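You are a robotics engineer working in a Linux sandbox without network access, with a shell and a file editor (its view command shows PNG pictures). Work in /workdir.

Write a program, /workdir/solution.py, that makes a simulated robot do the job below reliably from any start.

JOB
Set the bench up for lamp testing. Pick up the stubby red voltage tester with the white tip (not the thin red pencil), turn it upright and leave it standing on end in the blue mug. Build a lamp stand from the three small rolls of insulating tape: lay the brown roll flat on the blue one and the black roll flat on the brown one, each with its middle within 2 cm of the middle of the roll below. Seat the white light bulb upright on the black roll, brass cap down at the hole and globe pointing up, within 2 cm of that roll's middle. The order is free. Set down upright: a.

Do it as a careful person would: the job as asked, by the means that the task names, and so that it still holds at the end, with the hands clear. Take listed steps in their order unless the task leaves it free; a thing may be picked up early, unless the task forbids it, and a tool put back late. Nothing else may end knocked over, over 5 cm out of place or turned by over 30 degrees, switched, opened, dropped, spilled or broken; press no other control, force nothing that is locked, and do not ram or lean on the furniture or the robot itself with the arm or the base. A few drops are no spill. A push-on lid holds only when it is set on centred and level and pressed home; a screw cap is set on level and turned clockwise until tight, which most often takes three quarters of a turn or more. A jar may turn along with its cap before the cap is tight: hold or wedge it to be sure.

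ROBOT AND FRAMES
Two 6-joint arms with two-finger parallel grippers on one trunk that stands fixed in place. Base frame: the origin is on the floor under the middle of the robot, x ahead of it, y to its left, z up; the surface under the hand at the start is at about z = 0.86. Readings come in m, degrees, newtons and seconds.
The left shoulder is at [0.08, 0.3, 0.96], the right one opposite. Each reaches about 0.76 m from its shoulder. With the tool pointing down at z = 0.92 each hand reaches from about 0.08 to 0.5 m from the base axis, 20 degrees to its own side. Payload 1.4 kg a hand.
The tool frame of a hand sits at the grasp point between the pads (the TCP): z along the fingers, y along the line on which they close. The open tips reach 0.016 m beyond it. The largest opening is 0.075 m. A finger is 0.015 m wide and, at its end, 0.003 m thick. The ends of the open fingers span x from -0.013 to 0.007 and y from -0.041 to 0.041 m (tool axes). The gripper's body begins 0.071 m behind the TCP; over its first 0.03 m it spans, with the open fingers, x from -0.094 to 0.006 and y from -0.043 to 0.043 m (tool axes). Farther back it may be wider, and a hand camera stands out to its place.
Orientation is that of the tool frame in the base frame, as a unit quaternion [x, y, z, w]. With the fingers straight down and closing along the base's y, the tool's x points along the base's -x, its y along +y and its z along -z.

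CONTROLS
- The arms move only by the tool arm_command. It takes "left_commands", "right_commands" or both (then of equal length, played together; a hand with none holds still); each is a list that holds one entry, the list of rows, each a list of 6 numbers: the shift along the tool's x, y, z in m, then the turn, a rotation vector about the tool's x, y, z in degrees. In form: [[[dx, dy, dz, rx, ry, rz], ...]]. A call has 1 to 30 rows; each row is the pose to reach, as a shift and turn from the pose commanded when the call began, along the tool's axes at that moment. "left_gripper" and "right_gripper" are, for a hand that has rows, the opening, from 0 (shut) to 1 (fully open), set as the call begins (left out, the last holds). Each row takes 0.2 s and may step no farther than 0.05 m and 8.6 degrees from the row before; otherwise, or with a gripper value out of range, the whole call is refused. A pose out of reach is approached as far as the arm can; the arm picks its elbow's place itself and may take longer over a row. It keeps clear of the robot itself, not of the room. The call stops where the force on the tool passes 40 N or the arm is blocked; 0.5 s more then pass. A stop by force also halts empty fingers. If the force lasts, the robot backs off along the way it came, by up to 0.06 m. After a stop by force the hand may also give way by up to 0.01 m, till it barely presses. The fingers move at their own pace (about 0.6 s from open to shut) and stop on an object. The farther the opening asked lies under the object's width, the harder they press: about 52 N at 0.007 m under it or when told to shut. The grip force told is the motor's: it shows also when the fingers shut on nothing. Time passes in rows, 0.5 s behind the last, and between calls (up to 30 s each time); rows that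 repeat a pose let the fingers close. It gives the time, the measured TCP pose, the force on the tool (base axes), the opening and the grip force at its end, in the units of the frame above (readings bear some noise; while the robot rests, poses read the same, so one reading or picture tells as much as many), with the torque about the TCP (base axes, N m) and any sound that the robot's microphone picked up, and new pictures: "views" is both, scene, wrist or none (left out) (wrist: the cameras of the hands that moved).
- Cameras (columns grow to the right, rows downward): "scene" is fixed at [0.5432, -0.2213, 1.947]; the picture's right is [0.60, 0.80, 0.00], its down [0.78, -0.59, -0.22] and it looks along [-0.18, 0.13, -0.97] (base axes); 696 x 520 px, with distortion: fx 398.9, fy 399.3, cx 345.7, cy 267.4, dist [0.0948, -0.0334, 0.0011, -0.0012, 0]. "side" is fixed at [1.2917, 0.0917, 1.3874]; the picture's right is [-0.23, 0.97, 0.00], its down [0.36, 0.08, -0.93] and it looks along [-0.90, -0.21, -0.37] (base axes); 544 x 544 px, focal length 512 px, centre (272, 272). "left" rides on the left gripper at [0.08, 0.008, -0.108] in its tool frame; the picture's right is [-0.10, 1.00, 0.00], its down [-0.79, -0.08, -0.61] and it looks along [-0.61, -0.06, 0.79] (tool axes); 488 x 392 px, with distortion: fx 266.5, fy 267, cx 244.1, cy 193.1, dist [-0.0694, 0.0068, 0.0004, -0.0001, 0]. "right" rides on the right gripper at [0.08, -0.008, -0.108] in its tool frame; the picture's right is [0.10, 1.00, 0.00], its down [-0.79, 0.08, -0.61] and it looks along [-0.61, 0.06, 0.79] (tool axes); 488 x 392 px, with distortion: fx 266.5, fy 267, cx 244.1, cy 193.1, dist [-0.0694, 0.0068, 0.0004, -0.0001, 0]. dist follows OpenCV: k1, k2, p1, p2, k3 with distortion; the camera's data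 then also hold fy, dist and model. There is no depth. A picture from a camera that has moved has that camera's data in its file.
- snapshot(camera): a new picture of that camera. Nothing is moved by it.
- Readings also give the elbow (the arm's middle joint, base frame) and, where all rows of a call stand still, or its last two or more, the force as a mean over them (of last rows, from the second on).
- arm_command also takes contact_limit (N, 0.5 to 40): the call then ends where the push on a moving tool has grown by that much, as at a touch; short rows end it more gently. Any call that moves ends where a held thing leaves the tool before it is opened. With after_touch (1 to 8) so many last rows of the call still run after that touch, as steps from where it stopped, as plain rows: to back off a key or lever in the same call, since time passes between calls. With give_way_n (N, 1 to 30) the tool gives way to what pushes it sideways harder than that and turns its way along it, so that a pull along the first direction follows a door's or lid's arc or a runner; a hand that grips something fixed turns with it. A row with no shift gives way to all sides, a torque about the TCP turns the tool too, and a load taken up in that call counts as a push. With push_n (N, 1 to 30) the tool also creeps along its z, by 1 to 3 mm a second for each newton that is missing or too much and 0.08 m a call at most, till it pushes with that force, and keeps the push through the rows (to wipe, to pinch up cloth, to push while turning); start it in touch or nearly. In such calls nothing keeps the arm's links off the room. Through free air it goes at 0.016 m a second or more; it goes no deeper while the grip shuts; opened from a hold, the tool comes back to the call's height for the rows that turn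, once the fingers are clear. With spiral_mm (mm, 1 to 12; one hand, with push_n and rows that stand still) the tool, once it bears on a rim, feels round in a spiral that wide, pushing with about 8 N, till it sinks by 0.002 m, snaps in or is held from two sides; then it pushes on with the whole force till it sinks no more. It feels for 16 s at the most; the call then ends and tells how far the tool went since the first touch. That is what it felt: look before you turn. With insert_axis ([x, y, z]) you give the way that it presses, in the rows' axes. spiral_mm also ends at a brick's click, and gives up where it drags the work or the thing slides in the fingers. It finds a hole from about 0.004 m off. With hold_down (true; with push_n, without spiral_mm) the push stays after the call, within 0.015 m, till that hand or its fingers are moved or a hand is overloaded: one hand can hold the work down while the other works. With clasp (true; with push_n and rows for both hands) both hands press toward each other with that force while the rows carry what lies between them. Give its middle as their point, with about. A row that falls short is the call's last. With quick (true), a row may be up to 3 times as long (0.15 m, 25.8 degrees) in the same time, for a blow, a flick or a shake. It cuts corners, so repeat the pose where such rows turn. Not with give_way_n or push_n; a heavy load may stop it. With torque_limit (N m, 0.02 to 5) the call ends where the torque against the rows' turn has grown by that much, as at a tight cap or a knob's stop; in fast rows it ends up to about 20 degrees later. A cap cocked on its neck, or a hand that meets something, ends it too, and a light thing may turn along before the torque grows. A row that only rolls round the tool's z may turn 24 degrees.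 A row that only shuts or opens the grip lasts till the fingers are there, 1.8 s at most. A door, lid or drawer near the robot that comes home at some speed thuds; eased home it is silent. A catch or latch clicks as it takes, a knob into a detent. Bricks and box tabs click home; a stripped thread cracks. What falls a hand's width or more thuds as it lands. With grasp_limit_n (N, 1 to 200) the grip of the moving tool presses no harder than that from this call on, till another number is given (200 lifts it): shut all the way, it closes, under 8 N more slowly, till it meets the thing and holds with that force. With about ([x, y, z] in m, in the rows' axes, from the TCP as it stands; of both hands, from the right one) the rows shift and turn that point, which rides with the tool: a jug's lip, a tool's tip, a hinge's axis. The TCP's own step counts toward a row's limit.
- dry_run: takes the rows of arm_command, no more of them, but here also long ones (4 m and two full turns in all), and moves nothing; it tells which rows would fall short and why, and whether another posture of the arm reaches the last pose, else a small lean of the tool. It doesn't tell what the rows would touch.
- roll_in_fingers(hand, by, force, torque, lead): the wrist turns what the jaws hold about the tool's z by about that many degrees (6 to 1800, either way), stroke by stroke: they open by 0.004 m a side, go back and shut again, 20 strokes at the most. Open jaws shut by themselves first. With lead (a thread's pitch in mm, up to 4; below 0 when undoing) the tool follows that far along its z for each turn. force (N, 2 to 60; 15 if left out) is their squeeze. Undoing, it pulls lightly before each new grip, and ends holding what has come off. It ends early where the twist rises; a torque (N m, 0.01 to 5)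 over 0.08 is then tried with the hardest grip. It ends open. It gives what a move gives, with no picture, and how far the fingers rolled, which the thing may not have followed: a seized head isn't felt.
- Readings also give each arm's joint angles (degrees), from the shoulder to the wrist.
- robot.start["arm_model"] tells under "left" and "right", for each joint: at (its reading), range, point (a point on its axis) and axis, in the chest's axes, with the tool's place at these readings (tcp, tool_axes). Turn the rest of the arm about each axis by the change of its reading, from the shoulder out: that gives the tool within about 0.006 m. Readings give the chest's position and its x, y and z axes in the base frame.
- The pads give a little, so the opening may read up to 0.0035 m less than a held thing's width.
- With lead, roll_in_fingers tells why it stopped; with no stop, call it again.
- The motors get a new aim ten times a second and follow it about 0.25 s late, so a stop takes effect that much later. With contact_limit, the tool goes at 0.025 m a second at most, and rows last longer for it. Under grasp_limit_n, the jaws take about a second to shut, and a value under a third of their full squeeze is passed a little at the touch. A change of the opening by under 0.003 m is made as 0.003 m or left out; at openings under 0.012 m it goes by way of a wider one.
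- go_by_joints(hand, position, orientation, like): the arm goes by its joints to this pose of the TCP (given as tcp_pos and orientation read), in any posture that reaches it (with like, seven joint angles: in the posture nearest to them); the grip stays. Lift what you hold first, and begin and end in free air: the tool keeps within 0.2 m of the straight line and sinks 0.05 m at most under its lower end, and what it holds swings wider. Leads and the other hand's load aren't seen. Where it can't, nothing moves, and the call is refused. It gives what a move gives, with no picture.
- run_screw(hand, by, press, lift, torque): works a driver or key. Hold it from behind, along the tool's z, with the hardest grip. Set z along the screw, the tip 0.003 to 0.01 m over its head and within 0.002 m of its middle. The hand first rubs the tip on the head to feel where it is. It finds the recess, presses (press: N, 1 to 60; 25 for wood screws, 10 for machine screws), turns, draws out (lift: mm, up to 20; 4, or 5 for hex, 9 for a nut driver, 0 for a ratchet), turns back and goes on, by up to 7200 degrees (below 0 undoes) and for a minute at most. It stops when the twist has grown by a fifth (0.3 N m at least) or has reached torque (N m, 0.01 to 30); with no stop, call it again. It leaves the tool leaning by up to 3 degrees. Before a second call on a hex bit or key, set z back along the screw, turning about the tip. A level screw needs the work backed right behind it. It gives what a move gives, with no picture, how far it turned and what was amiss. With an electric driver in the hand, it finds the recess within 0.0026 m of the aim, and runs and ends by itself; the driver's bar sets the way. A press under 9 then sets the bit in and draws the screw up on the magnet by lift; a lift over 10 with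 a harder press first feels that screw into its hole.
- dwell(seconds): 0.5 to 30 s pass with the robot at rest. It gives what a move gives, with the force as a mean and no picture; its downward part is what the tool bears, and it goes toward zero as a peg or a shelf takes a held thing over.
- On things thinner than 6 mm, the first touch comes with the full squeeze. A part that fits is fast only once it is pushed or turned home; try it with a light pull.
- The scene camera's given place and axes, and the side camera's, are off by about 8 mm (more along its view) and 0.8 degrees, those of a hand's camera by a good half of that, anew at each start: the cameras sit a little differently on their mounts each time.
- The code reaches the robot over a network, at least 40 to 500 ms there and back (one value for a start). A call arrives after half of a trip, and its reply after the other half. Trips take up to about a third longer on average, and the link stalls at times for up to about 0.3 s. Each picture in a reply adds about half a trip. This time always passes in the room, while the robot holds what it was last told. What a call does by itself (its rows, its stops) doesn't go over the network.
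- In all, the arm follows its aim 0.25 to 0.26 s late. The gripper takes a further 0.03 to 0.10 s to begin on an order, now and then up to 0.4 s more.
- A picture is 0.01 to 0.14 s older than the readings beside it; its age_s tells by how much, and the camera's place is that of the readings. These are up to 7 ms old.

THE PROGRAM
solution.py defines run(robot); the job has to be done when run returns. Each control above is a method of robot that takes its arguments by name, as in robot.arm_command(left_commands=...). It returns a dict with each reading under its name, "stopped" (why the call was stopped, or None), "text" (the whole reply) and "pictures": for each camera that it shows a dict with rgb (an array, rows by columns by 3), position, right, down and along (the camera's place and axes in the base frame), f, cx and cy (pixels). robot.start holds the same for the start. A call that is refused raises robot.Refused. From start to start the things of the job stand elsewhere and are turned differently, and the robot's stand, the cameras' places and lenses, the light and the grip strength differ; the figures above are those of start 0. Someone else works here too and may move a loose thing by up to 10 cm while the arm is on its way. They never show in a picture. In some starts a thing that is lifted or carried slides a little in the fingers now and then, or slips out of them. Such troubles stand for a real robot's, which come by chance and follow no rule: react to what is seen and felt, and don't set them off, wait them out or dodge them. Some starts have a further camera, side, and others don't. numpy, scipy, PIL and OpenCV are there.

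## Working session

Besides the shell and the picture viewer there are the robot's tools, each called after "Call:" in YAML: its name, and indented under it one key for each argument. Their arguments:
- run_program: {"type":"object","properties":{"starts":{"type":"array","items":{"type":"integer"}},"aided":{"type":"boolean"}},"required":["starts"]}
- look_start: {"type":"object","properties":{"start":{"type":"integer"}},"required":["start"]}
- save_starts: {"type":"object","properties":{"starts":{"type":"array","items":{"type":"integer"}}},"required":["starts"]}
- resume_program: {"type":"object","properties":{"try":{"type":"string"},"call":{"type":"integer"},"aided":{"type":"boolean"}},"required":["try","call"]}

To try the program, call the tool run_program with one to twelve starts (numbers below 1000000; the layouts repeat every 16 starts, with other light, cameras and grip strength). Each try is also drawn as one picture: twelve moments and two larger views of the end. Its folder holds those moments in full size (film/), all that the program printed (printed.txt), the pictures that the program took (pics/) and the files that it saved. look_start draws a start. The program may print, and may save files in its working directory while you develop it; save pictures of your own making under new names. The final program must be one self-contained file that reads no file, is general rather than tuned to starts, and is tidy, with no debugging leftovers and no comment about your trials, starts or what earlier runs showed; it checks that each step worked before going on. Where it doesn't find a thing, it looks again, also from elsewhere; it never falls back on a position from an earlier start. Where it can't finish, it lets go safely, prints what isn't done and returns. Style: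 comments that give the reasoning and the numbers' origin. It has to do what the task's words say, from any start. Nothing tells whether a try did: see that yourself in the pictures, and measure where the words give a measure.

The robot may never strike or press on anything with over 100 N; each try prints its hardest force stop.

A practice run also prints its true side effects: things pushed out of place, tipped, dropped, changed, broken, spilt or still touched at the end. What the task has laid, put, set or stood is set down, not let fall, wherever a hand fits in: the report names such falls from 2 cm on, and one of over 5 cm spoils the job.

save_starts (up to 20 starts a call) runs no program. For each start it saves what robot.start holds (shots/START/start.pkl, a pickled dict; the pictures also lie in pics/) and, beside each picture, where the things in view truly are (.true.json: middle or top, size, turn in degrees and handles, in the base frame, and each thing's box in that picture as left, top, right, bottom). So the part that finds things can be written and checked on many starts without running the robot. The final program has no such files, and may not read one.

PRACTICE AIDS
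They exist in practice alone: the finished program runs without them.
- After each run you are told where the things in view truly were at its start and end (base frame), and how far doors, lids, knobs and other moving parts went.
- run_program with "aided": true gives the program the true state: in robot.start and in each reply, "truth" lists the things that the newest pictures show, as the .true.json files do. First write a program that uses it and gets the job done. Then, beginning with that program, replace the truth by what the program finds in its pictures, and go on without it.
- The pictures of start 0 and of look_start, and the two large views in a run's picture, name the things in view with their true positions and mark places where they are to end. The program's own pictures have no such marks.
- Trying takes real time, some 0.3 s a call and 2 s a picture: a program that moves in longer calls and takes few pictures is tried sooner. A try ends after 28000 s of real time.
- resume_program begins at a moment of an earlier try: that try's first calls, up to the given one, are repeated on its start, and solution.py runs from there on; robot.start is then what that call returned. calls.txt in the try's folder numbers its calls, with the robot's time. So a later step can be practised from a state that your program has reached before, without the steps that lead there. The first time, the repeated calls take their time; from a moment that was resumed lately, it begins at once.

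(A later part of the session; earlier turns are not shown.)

```bash
cd /workdir/dev && wc -l p*.py debug.py && cat build.sh && cat p1_geom.py p2_see.py
```

```text
  142 p1_geom.py
  372 p2_see.py
  141 p3_hand.py
  246 p4_bench.py
  229 p5_plan.py
  264 p6_job.py
   41 probe1.py
   28 probe2.py
   80 debug.py
 1543 total
cd /workdir/dev
if [ "$1" = final ]; then cat p[0-9]_*.py > ../solution.py; else cat p[0-9]_*.py debug.py > ../solution.py; fi
python -c "import ast;ast.parse(open('../solution.py').read())" && wc -l ../solution.py
import itertools
import math
from dataclasses import dataclass

import cv2
import numpy as np
from scipy.spatial.distance import cdist
from scipy.spatial.transform import Rotation

# ----------------------------------------------------------------------------- geometry

UP = np.array([0.0, 0.0, 1.0])
TABLE = 0.86                       # height of the bench top, from the job's description
POINT_DOWN = np.diag([-1.0, 1.0, -1.0])


def unit(v):
    return v / np.linalg.norm(v, axis=-1, keepdims=True)


def turn(vector):
    """Rotation matrix of a rotation vector in radians."""
    return cv2.Rodrigues(np.asarray(vector, float))[0]


def turn_vector(matrix):
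    return Rotation.from_matrix(matrix).as_rotvec()


def about(axis, degrees):
    """Rotation about the x, y or z axis (0, 1, 2)."""
    return turn(np.eye(3)[axis] * math.radians(degrees))


def swing_onto(a, b):
    """The smallest rotation that takes unit vector a to unit vector b."""
    axis = np.cross(a, b)
    sine = np.linalg.norm(axis)
    return turn(axis / sine * math.atan2(sine, a @ b)) if sine > 1e-9 else np.eye(3)


def heading(v):
    return math.degrees(math.atan2(v[1], v[0]))


def level(degrees):
    """Horizontal unit vector with the given heading."""
    return np.array([math.cos(math.radians(degrees)), math.sin(math.radians(degrees)), 0.0])


def angle_between(a, b):
    return math.degrees(math.acos(np.clip(a @ b, -1.0, 1.0)))


def apart(a, b):
    """Horizontal distance."""
    return math.hypot(a[0] - b[0], a[1] - b[1])


class Pose:
    """A place p and the axes R (columns) of a frame."""

    def __init__(self, p, R=np.eye(3)):
        self.p, self.R = np.array(p, float), np.array(R, float)

    def __matmul__(self, other):
        return Pose(self.p + self.R @ other.p, self.R @ other.R)

    def inverse(self):
        return Pose(-self.R.T @ self.p, self.R.T)

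    def apply(self, points):
        return np.asarray(points) @ self.R.T + self.p

    def shifted(self, shift):
        return Pose(self.p + shift, self.R)


def tool_axes(head, tilt, swing=0.0, roll=0.0):
    """Fingers leaning `tilt` degrees from straight down toward `head`, then swung to the
    left of that and rolled about themselves: the order of the arm's own wrist joints."""
    return about(2, head) @ about(1, -tilt) @ about(0, swing) @ POINT_DOWN @ about(2, roll)


def wrist_angles(R, head):
    """Tilt, swing and roll that give the axes R in tool_axes(head, ...)."""
    R = about(2, -head) @ R
    x, z = R[:, 0], R[:, 2]
    tilt = math.atan2(z[0], -z[2])
    x0 = np.array([-math.cos(tilt), 0.0, -math.sin(tilt)])
    roll = math.atan2(x @ np.cross(z, x0), x @ x0)
    return np.degrees([tilt, math.asin(np.clip(z[1], -1.0, 1.0)), roll])


class Arm:
    """Closed-form kinematics. The lengths are those between the axes in start["arm_model"]."""

    UPPER, FORE, FORE_KINK = 0.264, 0.2522, 13.76
    SHOULDER_OUT, WRIST_DROP, WRIST_TO_TCP = 0.02, 0.074, np.array([0.044, 0.0, 0.1663])

    def __init__(self, start, name):
        chest, model = np.array(start["chest position"]), start["arm_model"][name]
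        self.foot = chest + [*model["point"][0][:2], 0.0]      # on the first axis, at shoulder height

    def head_to(self, point):
        return heading(point - self.foot)

    def posture(self, pose):
        """Returns (slack, elbow, wrist). Slack is the room in degrees to the nearest joint
        limit, and negative out of reach; 1 mm short of full stretch counts as 1 degree."""
        centre = pose.p - pose.R @ self.WRIST_TO_TCP
        head = self.head_to(centre)
        tilt, swing, roll = wrist_angles(pose.R, head)
        out = apart(centre, self.foot) - self.SHOULDER_OUT - self.WRIST_DROP * math.sin(math.radians(tilt))
        rise = centre[2] - self.foot[2] + self.WRIST_DROP * math.cos(math.radians(tilt))
        a, b, span = self.UPPER, self.FORE, math.hypot(out, rise)
        bend = math.acos(np.clip((span ** 2 - a * a - b * b) / (2 * a * b), -1.0, 1.0))
        lean = math.atan2(out, rise) - math.atan2(b * math.sin(bend), a + b * math.cos(bend))
        q2, q3 = math.degrees(lean), math.degrees(bend) + self.FORE_KINK
        q4 = 180.0 - tilt - q2 - q3
        slack = min(1000 * (a + b - span), q2 + 88, 118 - q2, 175 - q3, 88 - abs(q4),
                    88 - abs(swing), 118 - abs(roll))
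        shoulder = self.foot + self.SHOULDER_OUT * level(head)
        elbow = shoulder + a * (math.sin(lean) * level(head) + math.cos(lean) * UP)
        return slack, elbow, shoulder + out * level(head) + rise * UP

    def polar(self, pose):
        head = self.head_to(pose.p)
        return np.array([head, apart(pose.p, self.foot), pose.p[2], *wrist_angles(pose.R, head)])

    def from_polar(self, c):
        return Pose([*(self.foot + c[1] * level(c[0]))[:2], c[2]], tool_axes(c[0], *c[3:]))

    def between(self, a, b, step=0.025, step_degrees=6.0):
        """Poses from a (left out) to b. Blending in polar coordinates round the arm's first
        axis keeps the way within reach, and never rolls the wrist through its stop."""
        ca, cb = self.polar(a), self.polar(b)
        d = cb - ca
        length = math.hypot(math.radians(d[0]) * max(ca[1], cb[1]), d[1], d[2])
        angle = abs(d[0]) + np.linalg.norm(d[3:])
        n = max(1, math.ceil(max(length / step, angle / step_degrees)))
        return [self.from_polar(ca + d * i / n) for i in range(1, n + 1)]


# ----------------------------------------------------------------------------- the things

def drum(*rings):
    """Corners of a convex body of revolution about z, from its (radius, height) rings."""
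    a = np.linspace(0, 2 * np.pi, 36, endpoint=False)
    return np.vstack([np.c_[r * np.cos(a), r * np.sin(a), np.full(a.size, z)] for r, z in rings])


def beam(rounding, *cuts):
    """Corners of a convex body along z with rounded edges, from its (half x, half y, z) cuts."""
    ball = unit(np.array([v for v in itertools.product((-1, 0, 1), repeat=3) if any(v)], float))
    inner = np.array([[sx * (x - rounding), sy * (y - rounding), z + end * rounding]
                      for (x, y, z), end in zip(cuts, (1, -1)) for sx in (-1, 1) for sy in (-1, 1)])
    return (inner[:, None] + rounding * ball).reshape(-1, 3)


def ring(radius, height, size, count=12):
    """Balls (x, y, z, radius) round the z axis."""
    return np.c_[drum((radius, height))[::36 // count], np.full(count, size)]


def along_axis(*heights):
    return np.array([[0.0, 0.0, z] for z in heights])


@dataclass
class Shape:
    """A kind of thing. Its frame has z along its axis and the origin in its foot."""
    colour: str
    height: float
    parts: list                 # convex bodies that make up its outline, with their colours
    marks: list = ()            # points inside the outline, with their colours
    details: list = ()          # small bodies on it, with their colours
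    core: np.ndarray = None     # a thin bright circle on it
    balls: np.ndarray = None    # rows of (x, y, z, radius) that fill it, for keeping clear of it
    lying: tuple = None         # on its side: height of the origin, degrees that its axis rises
    tilt_error: float = 1.5     # degrees to which a hand's camera tells how it leans

    def corners(self):
        return np.vstack([corners for corners, _ in self.parts])


# Sizes in metres, measured by fitting these same shapes to pictures of the things.
ROLL_R, ROLL_H = 0.0336, 0.019
MUG_R, MUG_H, MUG_FLOOR = 0.040, 0.095, 0.008
BULB_R, BULB_H, BULB_WAIST = 0.0292, 0.093, 0.067
TESTER_L, TESTER_BODY, TESTER_W, TESTER_H = 0.149, 0.119, 0.024, 0.020
HANDLE = np.array([[0.040 + 0.031 * math.cos(a), 0.0, 0.054 + 0.029 * math.sin(a)]
                   for a in np.radians(np.arange(-60, 61, 30))])      # along the mug's x


def roll_shape(colour):
    return Shape(colour, ROLL_H, [(drum((ROLL_R, 0.0005), (ROLL_R, ROLL_H - 0.0005)), colour)],
                 marks=[(drum((0.026, ROLL_H))[::2], colour), (drum((0.008, ROLL_H))[::4], "hole")],
                 core=drum((0.0189, ROLL_H)), balls=ring(0.0245, ROLL_H / 2, ROLL_H / 2),
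                 lying=(ROLL_R, 0.0), tilt_error=0.5)


SHAPES = {
    "blue roll": roll_shape("blue"),
    "brown roll": roll_shape("brown"),
    "black roll": roll_shape("black"),
    "mug": Shape(
        "glazed", MUG_H, [(drum((0.0376, 0.0027), (MUG_R, MUG_H)), "glazed")],
        marks=[(drum((0.018, MUG_H))[::3], "mouth")],
        balls=np.vstack([ring(0.026, 0.02, 0.016, 9), ring(0.026, 0.055, 0.016, 9), ring(0.033, 0.087, 0.008, 18),
                         np.c_[HANDLE, np.full(len(HANDLE), 0.01)]])),
    "bulb": Shape(
        "white", BULB_H,
        [(drum((0.0215, 0.0), (0.0132, 0.016)), "brass"), (drum((0.0139, 0.016), (0.0168, 0.0257)), "white"),
         (drum((0.0168, 0.0257), (0.0273, 0.051), (BULB_R, BULB_WAIST), (0.0203, 0.0855), (0.0, BULB_H)), "white")],
        marks=[(drum((0.012, 0.06), (0.008, 0.08))[::6], "white")],
        balls=np.vstack([[0, 0, 0.064, BULB_R], [0, 0, 0.035, 0.02], ring(0.013, 0.008, 0.008, 6)]),
        lying=(0.0214, 6.6)),
    "tester": Shape(
        "red", TESTER_L,
        [(beam(0.006, (TESTER_H / 2, TESTER_W / 2, 0.0), (TESTER_H / 2, TESTER_W / 2, TESTER_BODY)), "red"),
         (beam(0.0, (0.0065, 0.0079, TESTER_BODY), (0.0009, 0.0017, TESTER_L)), "white")],
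        marks=[(along_axis(0.008, 0.015, 0.06, 0.068, 0.076, 0.112), "red"), (along_axis(0.135, 0.141), "white")],
        details=[(drum((0.0029, 0.0104)) @ about(1, -90) + [0, 0, 0.0863], "black"),
                 (drum((0.0050, 0.0104)) @ about(1, -90) + [0, 0, 0.1033], "black"),
                 (beam(0.001, (0.0012, 0.0123, 0.031), (0.0012, 0.0123, 0.046)) @ about(2, 7) + [0.0155, 0, 0], "black")],
        balls=np.c_[along_axis(*np.linspace(0.011, 0.137, 9)), np.full(9, 0.011)],
        lying=(TESTER_H / 2, 0.0)),
}


def standing(x, y, z=TABLE):
    return Pose([x, y, z])


def lying(shape, x, y, head):
    """A thing on its side with its middle over (x, y), its axis toward `head`, its x upward."""
    height, rise = shape.lying
    R = about(2, head + 180) @ about(1, rise - 90)
    foot = np.array([x, y, 0.0]) - R[:, 2] * shape.height / 2
    return Pose([foot[0], foot[1], TABLE + height], R)


def middle(shape, pose):
    return pose.apply([0.0, 0.0, shape.height / 2])


def finger_parts(width):
    """The two fingers in the tool frame, each as a tip and a root, as the hand's camera shows
    them: wedges with a flat pad side that widen toward the gripper's body."""
    joint = [[-0.0265, 0, -0.01], [0.005, 0, -0.01], [0.005, 0.0072, -0.01]]
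    tip = [[0.0045, 0, 0.016], [-0.0065, 0, 0.016], [-0.009, 0, 0.014], [0.0045, 0.0022, 0.016]] + joint
    root = [[-0.066, 0, -0.066], [0.006, 0, -0.066], [0.006, 0.031, -0.066]] + joint
    return [(np.array(part) + [0, width / 2, 0]) * [1, side, 1] for part in (tip, root) for side in (-1, 1)]


GRIPPER_BODY = np.array([[x, y, z] for x in (-0.094, 0.008) for y in (-0.07, 0.07) for z in (-0.1, -0.062)])


# ----------------------------------------------------------------------------- pictures

def ramp(x, zero, one):
    return np.clip((x - zero) / (one - zero), 0.0, 1.0)


def sample(image, uv):
    """Bilinear samples at pixel positions uv (rows, columns, 2)."""
    return cv2.remap(image, uv.astype(np.float32), None, cv2.INTER_LINEAR, borderMode=cv2.BORDER_REPLICATE)


class Picture:
    """One camera picture, with the camera's pose and maps of how well each pixel fits a colour."""

    def __init__(self, data, pose=None, wood=None):
        self.data = data
        self.pose = pose or Pose(data["position"], np.array([data["right"], data["down"], data["along"]]).T)
        self.f = np.array([data["f"], data.get("fy", data["f"])])
        self.centre = np.array([data["cx"], data["cy"]])
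        self.dist = np.array(data.get("dist", np.zeros(5)), float)
        self.rgb = cv2.GaussianBlur(np.asarray(data["rgb"], np.float32), (0, 0), 0.6)
        self.clear = np.zeros(self.rgb.shape[:2], np.float32)     # 0 where something blocks the view
        self.clear[1:-1, 1:-1] = 1
        self.wood = self.bench_colour(wood)
        self.colours = self.colour_maps()

    def project(self, points):
        c = (np.asarray(points) - self.pose.p) @ self.pose.R
        x, y = (c[..., i] / np.maximum(c[..., 2], 0.01) for i in (0, 1))
        k1, k2, p1, p2, k3 = self.dist
        r2 = np.minimum(x * x + y * y, 1.8)       # the polynomial holds only inside the picture
        radial = 1 + r2 * (k1 + r2 * (k2 + r2 * k3))
        return self.centre + self.f * np.stack([x * radial + 2 * p1 * x * y + p2 * (r2 + 2 * x * x),
                                                y * radial + p1 * (r2 + 2 * y * y) + 2 * p2 * x * y], -1)

    def depth(self, point):
        return (point - self.pose.p) @ self.pose.R[:, 2]

    def pixels_per_metre(self, point):
        return self.f[0] / max(self.depth(point), 0.03)

    def pixels(self, uv):
        """Index of the nearest pixels. What lies outside falls on the border, which is never clear."""
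        height, width = self.clear.shape
        return (np.clip(np.rint(uv[..., 1]), 0, height - 1).astype(int),
                np.clip(np.rint(uv[..., 0]), 0, width - 1).astype(int))

    def block(self, corners):
        hull = cv2.convexHull(np.rint(np.clip(self.project(corners), -2000, 2000)).astype(np.int32))
        cv2.fillConvexPoly(self.clear, hull, 0.0)
        cv2.polylines(self.clear, [hull], True, 0.0, 5)

    def bench_colour(self, fallback):
        """The bench's wood is the reference that takes out each camera's brightness and cast."""
        x, y = np.meshgrid(np.arange(0.46, 0.8, 0.005), np.arange(-0.5, 0.5, 0.005))
        points = np.c_[x.ravel(), y.ravel(), np.full(x.size, TABLE)]
        at = self.pixels(self.project(points[self.depth(points) > 0.05]))
        rgb = self.rgb[at][self.clear[at] > 0]
        r, g, b = rgb.T + 1
        rgb = rgb[(r > 0.95 * g) & (r < 1.5 * g) & (b < 0.85 * g) & (b > 0.45 * g) & (g > 70) & (r < 245)]
        if len(rgb) > 200:
            return np.median(rgb, axis=0)
        return fallback if fallback is not None else np.array([180.0, 152.0, 105.0])

    def colour_maps(self):
        """Log ratios against the wood, which shading leaves alone. `warm` is about 0.18 on the
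        brown roll and 0.65 on the tester; `cool` is 0.35 on anything grey, 1.2 on the blue things
        and -0.75 on brass; `light` is about -0.75 on the brown roll and -1.05 on the black one."""
        r, g, b = np.moveaxis(np.log((self.rgb + 0.04 * self.wood) / (1.04 * self.wood)), -1, 0)
        warm, cool, light = r - g, b - r, (r + g + b) / 3
        blue, red = ramp(cool, 0.6, 0.85), ramp(warm, 0.3, 0.45)
        glazed, tinged = ramp(cool, 0.1, 0.24), ramp(warm, 0.04, 0.11)
        maps = {"blue": blue, "red": red, "glazed": glazed, "mouth": np.maximum(glazed, red),
                "white": glazed * (1 - blue) * ramp(light, -0.3, -0.05),
                "brown": tinged * (1 - red) * ramp(light, -0.2, -0.45),
                "black": (1 - tinged) * (1 - blue) * ramp(light, -0.5, -0.8),
                "brass": ramp(b - g, -0.15, -0.4), "hole": ramp(light, -0.4, -0.7) * ramp(cool, 0.2, 0.05),
                "finger": ramp(light, -0.2, -0.55),
                "wood": (1 - glazed) * ramp(warm, 0.2, 0.1) * ramp(light, -0.85, -0.55)}
        return {name: m.astype(np.float32) for name, m in maps.items()}


def outline(picture, parts, pose, spacing):
    """Points on the outline of a union of convex parts: per part, its colour, their places
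    in space, their pixels and their outward normals in the picture."""
    hulls = []
    for corners, _ in parts:
        points = pose.apply(corners)
        uv = picture.project(points)
        order = cv2.convexHull(uv.astype(np.float32), returnPoints=False).ravel()
        side = np.roll(uv[order], -1, 0) - uv[order]
        length = np.linalg.norm(side, axis=1) + 1e-9
        hulls.append((points[order], uv[order], np.c_[side[:, 1], -side[:, 0]] / length[:, None], length))
    found = []
    for i, (corners, _, normals, length) in enumerate(hulls):
        ends = np.cumsum(length)
        count = int(np.clip(ends[-1] / spacing, 10, 150))
        at = (np.arange(count) + 0.5) * ends[-1] / count
        k = np.searchsorted(ends, at)
        share = (1 - (ends[k] - at) / length[k])[:, None]
        points = corners[k] * (1 - share) + corners[(k + 1) % len(corners)] * share
        uv, keep = picture.project(points), np.ones(count, bool)
        for j, (_, other_uv, other_normals, _) in enumerate(hulls):
            if j != i:
                beyond = ((uv + normals[k])[:, None] - other_uv) * other_normals
                keep &= beyond.sum(-1).max(1) > 0
        if keep.any():
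            found.append((parts[i][1], points[keep], uv[keep], normals[k][keep]))
    return found


def match(picture, shape, pose, shifts=np.zeros((1, 2))):
    """How well the shape, moved by each pixel shift, fits the picture: 1 is perfect. Its colours
    have to be just inside the outline and on the marks, and not just outside, where wood is best."""
    scale = picture.pixels_per_metre(middle(shape, pose))
    gap = max(1.5, 0.0035 * scale)
    total, seen_total, count = 0.0, 0.0, 1e-6
    for colour, _, uv, normals in outline(picture, shape.parts, pose, 0.005 * scale):
        inner, outer = (picture.pixels((uv + side * gap * normals)[None] + shifts[:, None]) for side in (-1, 1))
        own, seen = picture.colours[colour], picture.clear[inner] * picture.clear[outer]
        edge = own[inner] * (0.6 * (1 - own[outer]) + 0.4 * picture.colours["wood"][outer])
        total, seen_total, count = total + (seen * edge).sum(1), seen_total + seen.sum(1), count + len(uv)
    score = total / (0.85 * seen_total + 0.15 * count) * ramp(seen_total / count, 0.1, 0.3)
    for points, colour in shape.marks:
        at = picture.pixels(picture.project(pose.apply(points))[None] + shifts[:, None])
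        seen = picture.clear[at]
        share = ((seen * picture.colours[colour][at]).sum(1) + 0.25) / (seen.sum(1) + 0.4)
        score = score * (0.3 + 0.7 * share)
    return score


def peak(profiles, weights):
    """Sub-sample place and height of the best weighted local maximum in each row."""
    left, mid, right = profiles[:, :-2], profiles[:, 1:-1], profiles[:, 2:]
    value = mid * weights[:, 1:-1] * (mid >= left) * (mid >= right)
    k = value.argmax(1)
    a, b, c = (m[np.arange(len(k)), k] for m in (left, mid, right))
    return k + 1 + np.clip(0.5 * (a - c) / np.minimum(a - 2 * b + c, -1e-6), -0.5, 0.5), value.max(1)


def find_edges(picture, shape, pose, reach):
    """Searches `reach` pixels across the outline and the core's circle for the true edges.
    Returns the model's points, normals, the edges' pixels and a weight for each."""
    steps = np.arange(-reach - 2.0, reach + 2.1, 0.5)
    near = np.exp(-0.5 * (steps / (reach + 0.5)) ** 2)
    rows = []
    lines = [line for parts in (shape.parts, shape.details) for line in outline(picture, parts, pose, 2.5)]
    if shape.core is not None:
        points = pose.apply(shape.core)
        uv = picture.project(points)
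        tangent = np.roll(uv, -1, 0) - np.roll(uv, 1, 0)
        facing = unit(picture.pose.p - pose.apply(shape.core.mean(0))) @ pose.R[:, 2]
        if facing > 0.2:
            lines.append((None, points, uv, unit(np.c_[tangent[:, 1], -tangent[:, 0]] + 1e-9)))
    for colour, points, uv, normals in lines:
        across = uv[:, None] + steps[None, :, None] * normals[:, None]
        rgb = 0.7 * (sample(picture.rgb, across) / picture.wood) ** 1.5     # nearly linear light: unbiased edges
        if colour is None:
            red = rgb[..., 0]
            strength = red - 0.5 * (np.roll(red, 3, 1) + np.roll(red, -3, 1))
            likely = ramp(red - np.maximum(np.roll(red, 4, 1), np.roll(red, -4, 1)), -0.02, 0.04)
        else:
            strength = np.linalg.norm(np.roll(rgb, 1, 1) - np.roll(rgb, -1, 1), axis=-1)
            inside = sample(picture.colours[colour], across)
            before, after = np.roll(inside, 4, 1), np.roll(inside, -4, 1)
            likely = before * (1.1 - after)
        likely[:, :4] = likely[:, -4:] = 0
        at, value = peak(strength, likely * near)
        edge = uv + (steps[0] + 0.5 * at)[:, None] * normals
        seen = picture.clear[picture.pixels(edge + 2 * normals)] * picture.clear[picture.pixels(edge - 2 * normals)]
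        rows.append((points, normals, edge, seen * ramp(value, 0.01, 0.06)))
    return [np.concatenate(column) for column in zip(*rows)]


def refine(picture, shape, pose, slack):
    """Fits the pose to the picture's edges by robust least squares. `slack` gives how far it
    may stray: metres along the base's x, y, z and degrees about the shape's own x, y, z."""
    slack = np.r_[slack[:3], np.radians(slack[3:])]
    first, total = pose, np.zeros(6)
    reach = max(2.5, 0.007 * picture.pixels_per_metre(middle(shape, pose)))
    for share in (1.0, 0.7, 0.45, 0.3, 0.2, 0.1):
        width = max(2.0, reach * share)
        points, normals, edges, weight = find_edges(picture, shape, pose, math.ceil(width))
        pivot, uv = middle(shape, pose), picture.project(points)
        slope = np.stack([((picture.project(points + 1e-5 * e) - uv) * normals).sum(1) / 1e-5 for e in np.eye(3)], 1)
        jacobian = np.c_[slope, np.cross(points - pivot, slope) @ first.R]
        miss, step = ((edges - uv) * normals).sum(1), np.zeros(6)
        for cut in (1.5, 0.8, 0.5, 0.4):
            # Neighbouring edge points err alike, so all of them count as about 25 of 0.5 px.
            w = weight * np.clip(1 - ((miss - jacobian @ step) / max(1.2, cut * width)) ** 2, 0, 1) ** 2
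            w = w * min(1.0, 25 / max(weight.sum(), 1)) / 0.5 ** 2
            step = np.linalg.solve(jacobian.T @ (w[:, None] * jacobian) + np.diag(slack ** -2.0),
                                   jacobian.T @ (w * miss) - total / slack ** 2)
        total += step
        rotation = turn(first.R @ step[3:])
        pose = Pose(pivot + step[:3] + rotation @ (pose.p - pivot), rotation @ pose.R)
    return pose


def search(picture, shape, guesses, span, slack):
    """Slides each guessed pose `span` metres either way across the picture, then fits the most
    promising few. Returns the best (pose, score), or (None, 0)."""
    present = cv2.integral(picture.colours[shape.colour] * picture.clear)
    height, width = picture.clear.shape
    grid = np.arange(-span, span + 1e-6, 0.003)
    shifts = np.stack(np.meshgrid(grid, grid), -1).reshape(-1, 2)
    corners, ranked = shape.corners(), []
    for pose in guesses:
        centre = middle(shape, pose)
        if picture.depth(centre) < 0.06:
            continue
        scale, uv = picture.pixels_per_metre(centre), picture.project(pose.apply(corners))
        (x0, y0), (x1, y1) = np.clip([uv.min(0) - span * scale, uv.max(0) + span * scale], 0, [width, height]).astype(int)
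        if present[y1, x1] - present[y0, x1] - present[y1, x0] + present[y0, x0] < (0.015 * scale) ** 2:
            continue
        scores = match(picture, shape, pose, shifts * scale)
        best = scores.argmax()
        ranked.append((scores[best], pose.shifted(picture.pose.R[:, :2] @ shifts[best])))
    ranked.sort(key=lambda entry: -entry[0])
    result = (None, 0.0)
    for score, pose in ranked[:3]:
        if score > 0.15:
            pose = refine(picture, shape, pose, slack)
            score = match(picture, shape, pose)[0]
            if score > result[1]:
                result = (pose, score)
    return result


# ----------------------------------------------------------------------------- the hands' cameras

def nominal_mount(name):
    """The camera in its hand's tool frame, as described; the left is the right's mirror image."""
    side = 1.0 if name == "right" else -1.0
    along = unit(np.array([-0.6088, 0.0594 * side, 0.7911]))
    right = np.array([0.0975 * side, 0.9952, 0.0])
    right = unit(right - along * (right @ along))
    return Pose([0.08, -0.008 * side, -0.108], np.array([right, np.cross(along, right), along]).T)


def measure_mount(name, pictures, width):
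    """The camera sits several millimetres off its described place, more than a roll leaves
    between the open fingers. Its true place follows from where it sees the fingertips.
    The pixelwise maximum of several pictures gives the dark fingers a bright background."""
    mount = nominal_mount(name)
    rgb = np.max([p["rgb"] for p in pictures], axis=0)
    picture = Picture({**pictures[0], "rgb": rgb}, mount)
    picture.wood = np.percentile(rgb[120:200, 140:350].reshape(-1, 3), 60, axis=0)
    picture.colours = picture.colour_maps()
    parts = finger_parts(width)
    tips = Shape("finger", 0.0, [(part, "finger") for part in parts[:2]])
    picture.clear[int(picture.project([-0.02, 0.0, 0.0])[1]):] = 0
    guesses = [Pose(d * mount.R[:, 2]) for d in np.arange(-0.02, 0.021, 0.005)]
    pose, score = search(picture, tips, guesses, 0.015, [0.02, 0.02, 0.02, 0.01, 0.01, 0.3])
    return (pose.inverse() @ mount, score) if pose else (mount, 0.0)
```

```bash
cd /workdir/dev && cat p3_hand.py p4_bench.py
```

```text
# ----------------------------------------------------------------------------- a hand

class Trouble(Exception):
    """A step did not go as planned. The bench is then surveyed anew and the step begun again."""


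OPEN = 0.075                               # the largest opening
PAD = np.array([-0.002, 0.0, 0.006])       # the middle of the fingers' last 2 cm, in the tool frame
FINGER_BALLS = 6                           # so many of the first balls below may come down to the bench


def hand_balls(width):
    """Balls (x, y, z, radius) in the tool frame that enclose fingers, body, camera and wrist."""
    y = width / 2
    paired = [(-0.001, y + 0.002, 0.008, 0.008), (-0.008, y + 0.004, -0.012, 0.014),
              (-0.014, y + 0.006, -0.036, 0.02), (-0.014, y + 0.013, -0.064, 0.02),
              (-0.05, y + 0.013, -0.066, 0.02), (-0.025, 0.035, -0.1, 0.033), (-0.065, 0.035, -0.1, 0.033),
              (0.083, 0.012, -0.117, 0.022)]
    single = [(0.04, 0.0, -0.135, 0.025), (-0.044, 0.0, -0.16, 0.045)]
    return np.array([(x, side * y, z, r) for x, y, z, r in paired for side in (-1, 1)] + single)


def placed(balls, pose):
    return np.c_[pose.apply(balls[:, :3]), balls[:, 3]]


class Hand:
    """One arm with its gripper and camera. Its poses are those in the bench's frame, which is
    the base frame as the scene camera sees it. The motors' readings are off from that by
    `shift` and `twist`, which each look at known things brings up to date."""

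    def __init__(self, robot, name):
        self.robot, self.name = robot, name
        self.arm = Arm(robot.start, name)
        self.shift, self.twist, self.aligned = np.zeros(3), np.zeros(3), False
        self.shot, self.wood = robot.start["pictures"][name], None
        self.mount, self.mount_score, self.gallery = nominal_mount(name), 0.0, [self.shot]
        self.load, self.hold = None, None        # the held thing's name and its pose in the tool frame
        self.note(robot.start)
        self.aim = self.reading                  # the pose last commanded, from which rows count
        self.lag = np.zeros(3)                   # how far the aim has to lead to make up for friction
        # Swung aside and drawn in, the arm hides nothing of the bench from the scene camera.
        self.parking = self.arm.from_polar([65 if name == "left" else -65, 0.3, TABLE + 0.16, 15, 0, 0])

    def note(self, reply):
        self.reading = Pose(reply[self.name + "_tcp_pos"],
                            Rotation.from_quat(reply[self.name + "_orientation"]).as_matrix())
        self.width = reply[self.name + "_gripper_width"]

    def yaw(self, pose):
        """The twist comes from the joints, so it turns with the arm's first axis."""
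        return about(2, self.arm.head_to(pose.p))

    @property
    def pose(self):
        return Pose(self.reading.p + self.shift, turn(self.yaw(self.reading) @ self.twist) @ self.reading.R)

    def as_read(self, pose):
        return Pose(pose.p - self.shift, turn(-self.yaw(pose) @ self.twist) @ pose.R)

    def correct(self, shift, twist):
        self.shift = self.shift + shift
        self.twist = self.twist + self.yaw(self.reading).T @ twist

    def slack(self, pose):
        return self.arm.posture(self.as_read(pose))[0]

    def within_reach(self, pose):
        """The pose, if need be with the fingers leaning further out, which adds reach."""
        coordinates = self.arm.polar(pose)
        while self.slack(pose) < 4 and coordinates[3] < 90:
            coordinates[3] += 3
            pose = self.arm.from_polar(coordinates)
        return pose

    def balls(self, pose, width=None):
        """Balls that enclose the hand at this pose and the forearm behind it."""
        _, elbow, wrist = self.arm.posture(pose)
        forearm = np.c_[np.linspace(wrist, elbow, 5), np.full(5, 0.045)]
        return np.vstack([placed(hand_balls(self.width if width is None else width), pose), forearm])

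    def command(self, path, **options):
        back = self.aim.inverse()
        rows = [[*(back @ pose).p.tolist(), *np.degrees(turn_vector((back @ pose).R)).tolist()] for pose in path]
        reply = self.robot.arm_command(**{self.name + "_commands": [rows]}, **options)
        before, self.aim = self.width, path[-1]
        self.note(reply)
        if reply["stopped"] or np.linalg.norm(self.aim.p - self.reading.p) > 0.04:
            self.aim, self.lag = self.reading, np.zeros(3)
        if self.load and self.width < 0.5 * before:
            lost, self.load = self.load, None
            raise Trouble(f"the {lost} slipped out of the fingers")
        if reply["stopped"]:
            raise Trouble(f"the {self.name} arm was stopped: {reply['stopped']}")
        return reply

    def move(self, *goals, step=0.025):
        path = [self.aim]
        for goal in goals:
            path += self.arm.between(path[-1], self.as_read(goal).shifted(self.lag), step)
        path = path[1:] + path[-1:]
        for first in range(0, len(path), 30):        # a call takes 30 rows
            self.command(path[first:first + 30])

    def settle(self, goal, height=(-0.002, 0.002), tries=4):
        """Goes slowly to the goal, then adds what is still missing to the aim, till the hand is
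        within 1.2 mm along the jaws, 2.5 mm across them and in the given range of height. The
        lead is capped, so that the soft arm presses only lightly on whatever stops it early."""
        jaws = unit(goal.R[:, 1] * [1, 1, 0])
        axes = np.array([jaws, np.cross(UP, jaws), UP])
        low, high = np.array([[-0.0012, -0.0025, height[0]], [0.0012, 0.0025, height[1]]])
        self.move(goal, step=0.007)
        for _ in range(tries):
            off = axes @ (self.pose.p - goal.p)
            off *= (off < low) | (off > high)
            if not off.any():
                break
            self.lag = np.clip(self.lag - off @ axes, -0.018, 0.018)
            self.move(goal, step=0.003)

    def grip(self, width, **options):
        self.command([self.aim] * 3, **{self.name + "_gripper": width / OPEN}, **options)

    def shoot(self):
        """Takes a new picture. The first ones with open fingers serve to measure the camera's mount."""
        self.shot = self.command([self.aim], views="wrist")["pictures"][self.name]
        if self.mount_score < 0.65 and self.width > OPEN - 0.002 and len(self.gallery) < 5:
            self.gallery.append(self.shot)
            mount, score = measure_mount(self.name, self.gallery, OPEN)
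            if score > max(self.mount_score, 0.35):
                self.mount, self.mount_score = mount, score

    def picture(self):
        """The last picture, without the parts that the hand itself covers."""
        picture = Picture(self.shot, self.pose @ self.mount, self.wood)
        self.wood = picture.wood
        for part in finger_parts(self.width) + [GRIPPER_BODY]:
            picture.block(self.pose.apply(part))
        return picture


# ----------------------------------------------------------------------------- the bench

ROLLS = ("blue roll", "brown roll", "black roll")
SEEN = 0.45          # a thing in full view scores 0.6 to 1, its look-alikes less than 0.35


def is_upright(pose):
    return pose.R[2, 2] > 0.7


def rest_poses(name, places, z, fallen):
    """The ways in which a thing may rest at these places: as it belongs, or fallen over too."""
    shape, poses = SHAPES[name], []
    for x, y in places:
        if name != "tester":
            poses.append(standing(x, y, z))
        if name == "tester" or (fallen and shape.lying):
            poses += [lying(shape, x, y, head) for head in range(0, 360, 12 if name == "tester" else 20)]
    return poses


def fit_slack(pose, metres, height, degrees):
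    """How far a fit may stray: a lying thing may also have any heading, that is turn about its x."""
    return [metres, metres, height] + ([degrees, degrees, 0.01] if is_upright(pose) else [10, degrees, degrees])


class Bench:
    """Where the things are, and the looks that keep this up to date."""

    def __init__(self, robot, hands):
        self.robot, self.hands = robot, hands
        self.things = {}
        self.scene = None
        self.fallen = set()        # things that have been handled, and so may lie in any way

    # ------------------------------------------------------------------ what follows from the poses

    def loose(self):
        """The things that rest in the open: not held, not under another and not in the mug."""
        held = [hand.load for hand in self.hands]
        return [name for name in self.things if name not in held and not self.above(name)
                and not (name == "tester" and is_upright(self.things[name]))]

    def above(self, name):
        """The things that rest on a roll."""
        base, held = self.things[name], [hand.load for hand in self.hands]
        return [other for other, pose in self.things.items() if name in ROLLS and other not in held
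                and apart(pose.p, base.p) < 0.045 and pose.p[2] > base.p[2] + 0.6 * ROLL_H]

    def at_rest(self, name, pose):
        """The pose in which a thing found about here would rest: level, on the bench or a roll."""
        shape, centre = SHAPES[name], middle(SHAPES[name], pose)
        if not is_upright(pose):
            return lying(shape, *centre[:2], heading(pose.R[:, 2]))
        higher = self.above(name) if name in self.things and apart(self.things[name].p, centre) < 0.02 else []
        tops = [self.things[other].p[2] + ROLL_H for other in ROLLS if other != name and other in self.things
                and other not in higher and apart(self.things[other].p, centre) < ROLL_R
                and all(hand.load != other for hand in self.hands)]
        return Pose([*centre[:2], max(tops, default=TABLE)], about(2, heading(pose.R[:, 0])))

    def balls(self, but=()):
        held = [hand.load for hand in self.hands]
        balls = [[[0.0, 0.0, 0.0, 0.0]]]       # never empty
        balls += [placed(SHAPES[name].balls, pose) for name, pose in self.things.items()
                  if name not in but and name not in held]
        if "tester" in self.things and "tester" not in held and is_upright(self.things["tester"]):
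            balls.append(placed(ring(0.025, 0.125, 0.03, 6), self.things["mug"]))     # it may lean any way
        return np.vstack(balls)

    def is_bare(self, points):
        """Whether the scene camera last saw bare wood at all these points of the bench."""
        at = self.scene.pixels(self.scene.project(points))
        return (cv2.medianBlur(self.scene.colours["wood"], 5) * self.scene.clear)[at].min() > 0.4

    # ------------------------------------------------------------------ the scene camera

    def survey(self, reach=None):
        """Finds the things in the scene picture, anywhere or within `reach` of where they were.
        A thing that is not seen keeps its place. Returns the names of those seen."""
        picture = Picture(self.robot.snapshot(camera="scene")["pictures"]["scene"])
        for hand in self.hands:
            for ball in hand.balls(hand.pose):
                picture.block(drum((ball[3] + 0.01, 0.0))[::4] + ball[:3])
        grid = np.array([(x, y) for x in np.arange(0.34, 0.87, 0.04) for y in np.arange(-0.54, 0.55, 0.04)])
        seen = []
        for name in self.loose() if reach else SHAPES:
            known, shape = self.things.get(name), SHAPES[name]
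            pose, score = search(picture, shape, [known], 0.01, fit_slack(known, 0.02, 0.001, 0.1)) if known else (None, 0)
            if score < 0.6:
                places = grid[np.hypot(*(grid - middle(shape, known)[:2]).T) < reach] if reach else grid
                other, better = self.find(picture, name, places, TABLE, 0.021, 0.02, 0.001, 0.1)
                pose, score = (other, better) if better > score else (pose, score)
            if score > (0.6 if reach else SEEN):
                seen.append(name)
                if known is None or is_upright(known) != is_upright(pose) or apart(known.p, pose.p) > 0.01:
                    self.things[name] = self.at_rest(name, pose)
                if name == "mug":
                    self.things[name] = self.turned_to_handle(picture, self.things[name])
        if reach is None:
            self.scene = picture
            if "tester" not in seen and "mug" in self.things and self.red_in_mug(picture):
                self.things["tester"] = self.things["mug"].shifted(MUG_FLOOR * UP)
                seen.append("tester")
        return seen

    def find(self, picture, name, places, z, span, *slack):
        guesses = rest_poses(name, places, z, name in self.fallen)
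        groups = [[pose for pose in guesses if is_upright(pose) == up] for up in (True, False)]
        return max((search(picture, SHAPES[name], group, span, fit_slack(group[0], *slack))
                    for group in groups if group), key=lambda result: result[1], default=(None, 0.0))

    @staticmethod
    def turned_to_handle(picture, mug):
        """The handle is the blue that sticks out of the mug's outline."""
        body = cv2.convexHull(picture.project(mug.apply(SHAPES["mug"].corners())).astype(np.float32))

        def evidence(pose):
            uv = picture.project(pose.apply(HANDLE))
            outside = np.array([cv2.pointPolygonTest(body, tuple(p), True) < -1.5 for p in uv.tolist()])
            at = picture.pixels(uv)
            return (outside * picture.clear[at] * (picture.colours["glazed"][at] - 0.4)).sum()

        return max([mug] + [Pose(mug.p, about(2, head)) for head in range(0, 360, 6)], key=evidence)

    def red_in_mug(self, picture):
        """Whether the tester's red shows in the mug's mouth. Even its bare end would fill 5 % of it."""
        x, y = np.meshgrid(*[np.arange(-MUG_R, MUG_R, 0.002)] * 2)
        mouth = np.c_[x.ravel(), y.ravel(), np.full(x.size, MUG_H)][np.hypot(x, y).ravel() < MUG_R]
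        return picture.colours["red"][picture.pixels(picture.project(self.things["mug"].apply(mouth)))].mean() > 0.01

    # ------------------------------------------------------------------ the hands' cameras

    def view(self, hand, without=()):
        """The hand's last picture, less what the held thing and those named cover."""
        picture = hand.picture()
        poses = {name: self.things[name] for name in without}
        if hand.load:
            poses[hand.load] = hand.pose @ hand.hold
        for name, pose in poses.items():
            for corners, _ in SHAPES[name].parts:
                picture.block(pose.apply(corners))
        return picture

    def check_hold(self, hand):
        """Measures how the held thing sits in the fingers: it settles as they shut, and may slide."""
        picture, shape = hand.picture(), SHAPES[hand.load]
        tool, pad = hand.pose, Pose(PAD)
        guesses = [tool @ pad @ Pose([0, 0, d], about(1, degrees)) @ pad.inverse() @ hand.hold
                   for d in (0.0, -0.007, 0.007) for degrees in (0, -10, 10, -20, 20)]
        pose, score = search(picture, shape, guesses, 0.012, [0.008] * 3 + [6, 6, 2 if shape.details else 0.01])
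        if score > 0.3 and abs((tool.inverse() @ pose @ Pose((hand.hold.inverse() @ pad).p)).p[1]) < 0.006:
            hand.hold = tool.inverse() @ pose
            return True
        return False

    def sight(self, hand, picture, name, span):
        """Fits a thing near where it should be. Until the hand is aligned that is less certain."""
        known = self.things[name]
        depths, metres, degrees = ((-0.007, 0, 0.007), 0.008, 2.0) if hand.aligned else ((-0.02, -0.01, 0, 0.01, 0.02), 0.025, 4.0)
        guesses = [known.shifted(d * picture.pose.R[:, 2]) for d in depths]
        return search(picture, SHAPES[name], guesses, span, fit_slack(known, metres, metres, degrees))

    def look_at(self, hand, name):
        """Looks for a thing with the hand's camera, aligns the hand by it and by the others in
        view, and notes where it is. Returns how far it lies from where it was thought to be, or
        None if it is not seen."""
        hand.shoot()
        if hand.load:
            self.check_hold(hand)
        picture, shape, known = self.view(hand), SHAPES[name], self.things[name]
        span = 0.018 if hand.aligned else 0.04
        pose, score = self.sight(hand, picture, name, span)
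        if score < SEEN or name in self.fallen and score < 0.7:
            steps = np.arange(-0.12, 0.121, 0.03)       # someone may have moved it by 10 cm
            places = [middle(shape, known)[:2] + (x, y) for x in steps for y in steps]
            other, better = self.find(picture, name, places, known.p[2], 0.018, 0.02, 0.02, 6.0)
            pose, score = (other, better) if better > max(score + 0.1, SEEN) else (pose, score)
        if score < 0.3:
            return None
        sightings = {name: pose}
        for other in self.loose():
            if other != name and np.linalg.norm(self.things[other].p - picture.pose.p) < 0.4:
                pose, score = self.sight(hand, picture, other, span)
                if score > 0.7:
                    sightings[other] = pose
        before = hand.pose
        self.align(hand, sightings)
        self.accept(hand, name, hand.pose @ before.inverse() @ sightings[name])
        return apart(middle(shape, known), middle(shape, self.things[name]))

    def inspect(self, hand, name, base):
        """Measures, in one picture, where a thing that was just set down is and the roll under it."""
        hand.shoot()
        pose, score = self.sight(hand, self.view(hand), name, 0.024)
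        if score < 0.3:
            raise Trouble(f"the {name} is not where it was set down")
        self.things[name] = pose
        under, score = self.sight(hand, self.view(hand, without=[name]), base, 0.015)
        if score > 0.3:
            pose = pose.shifted((self.things[base].p - under.p) * [1, 1, 0])
        self.accept(hand, name, pose)
        self.fallen.discard(name)

    def scan(self, hand, name):
        """Searches all of the bench that the hand's camera shows."""
        hand.shoot()
        places = itertools.product(np.arange(0.34, 0.87, 0.03), np.arange(-0.54, 0.55, 0.03))
        pose, score = self.find(self.view(hand), name, list(places), TABLE, 0.018, 0.02, 0.015, 4.0)
        if score > 0.55:
            self.things[name] = self.at_rest(name, pose)
        return score > 0.55

    def align(self, hand, sightings):
        """Least-squares shift and twist of the hand that bring the things seen onto their known
        places and make them level. A thing that misses by much has moved and does not count."""
        metres, degrees = (0.006, 1.0) if hand.aligned else (0.015, 3.0)
        rows = list(np.diag([1 / metres] * 3 + [1 / math.radians(degrees)] * 3))
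        misses = [0.0] * 6
        for name, pose in sightings.items():
            shape, known = SHAPES[name], self.things[name]
            lever, miss = middle(shape, pose) - hand.pose.p, middle(shape, known) - middle(shape, pose)
            tilt = np.cross(pose.R @ self.at_rest(name, pose).R.T @ UP, UP)
            if np.linalg.norm(miss) < 2.7 * metres and is_upright(known) == is_upright(pose):
                error = 0.002 + 0.02 * np.linalg.norm(lever)
                rows += list(np.c_[np.eye(3), np.cross(lever, np.eye(3))] / error)
                misses += list(miss / error)
            if np.linalg.norm(tilt) < math.radians(3 + 1.5 * degrees):
                error = math.radians(shape.tilt_error + 5 * np.linalg.norm(lever))
                rows += list(np.eye(6)[3:5] / error)
                misses += list(tilt[:2] / error)
        step = np.linalg.lstsq(np.array(rows), np.array(misses), rcond=None)[0]
        hand.correct(step[:3], step[3:])
        hand.aligned = True

    def accept(self, hand, name, pose):
        """Notes a thing's pose. If it is nearly at rest, it is; the height left over is the hand's error."""
        shape, rest = SHAPES[name], self.at_rest(name, pose)
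        rise = middle(shape, rest)[2] - middle(shape, pose)[2]
        if abs(rise) < 0.012 and angle_between(pose.R[:, 2], rest.R[:, 2]) < 6:
            hand.correct(rise * UP, np.zeros(3))
            pose = rest
        if name == "mug":
            pose = Pose(pose.p, self.things[name].R)
        self.things[name] = pose
```

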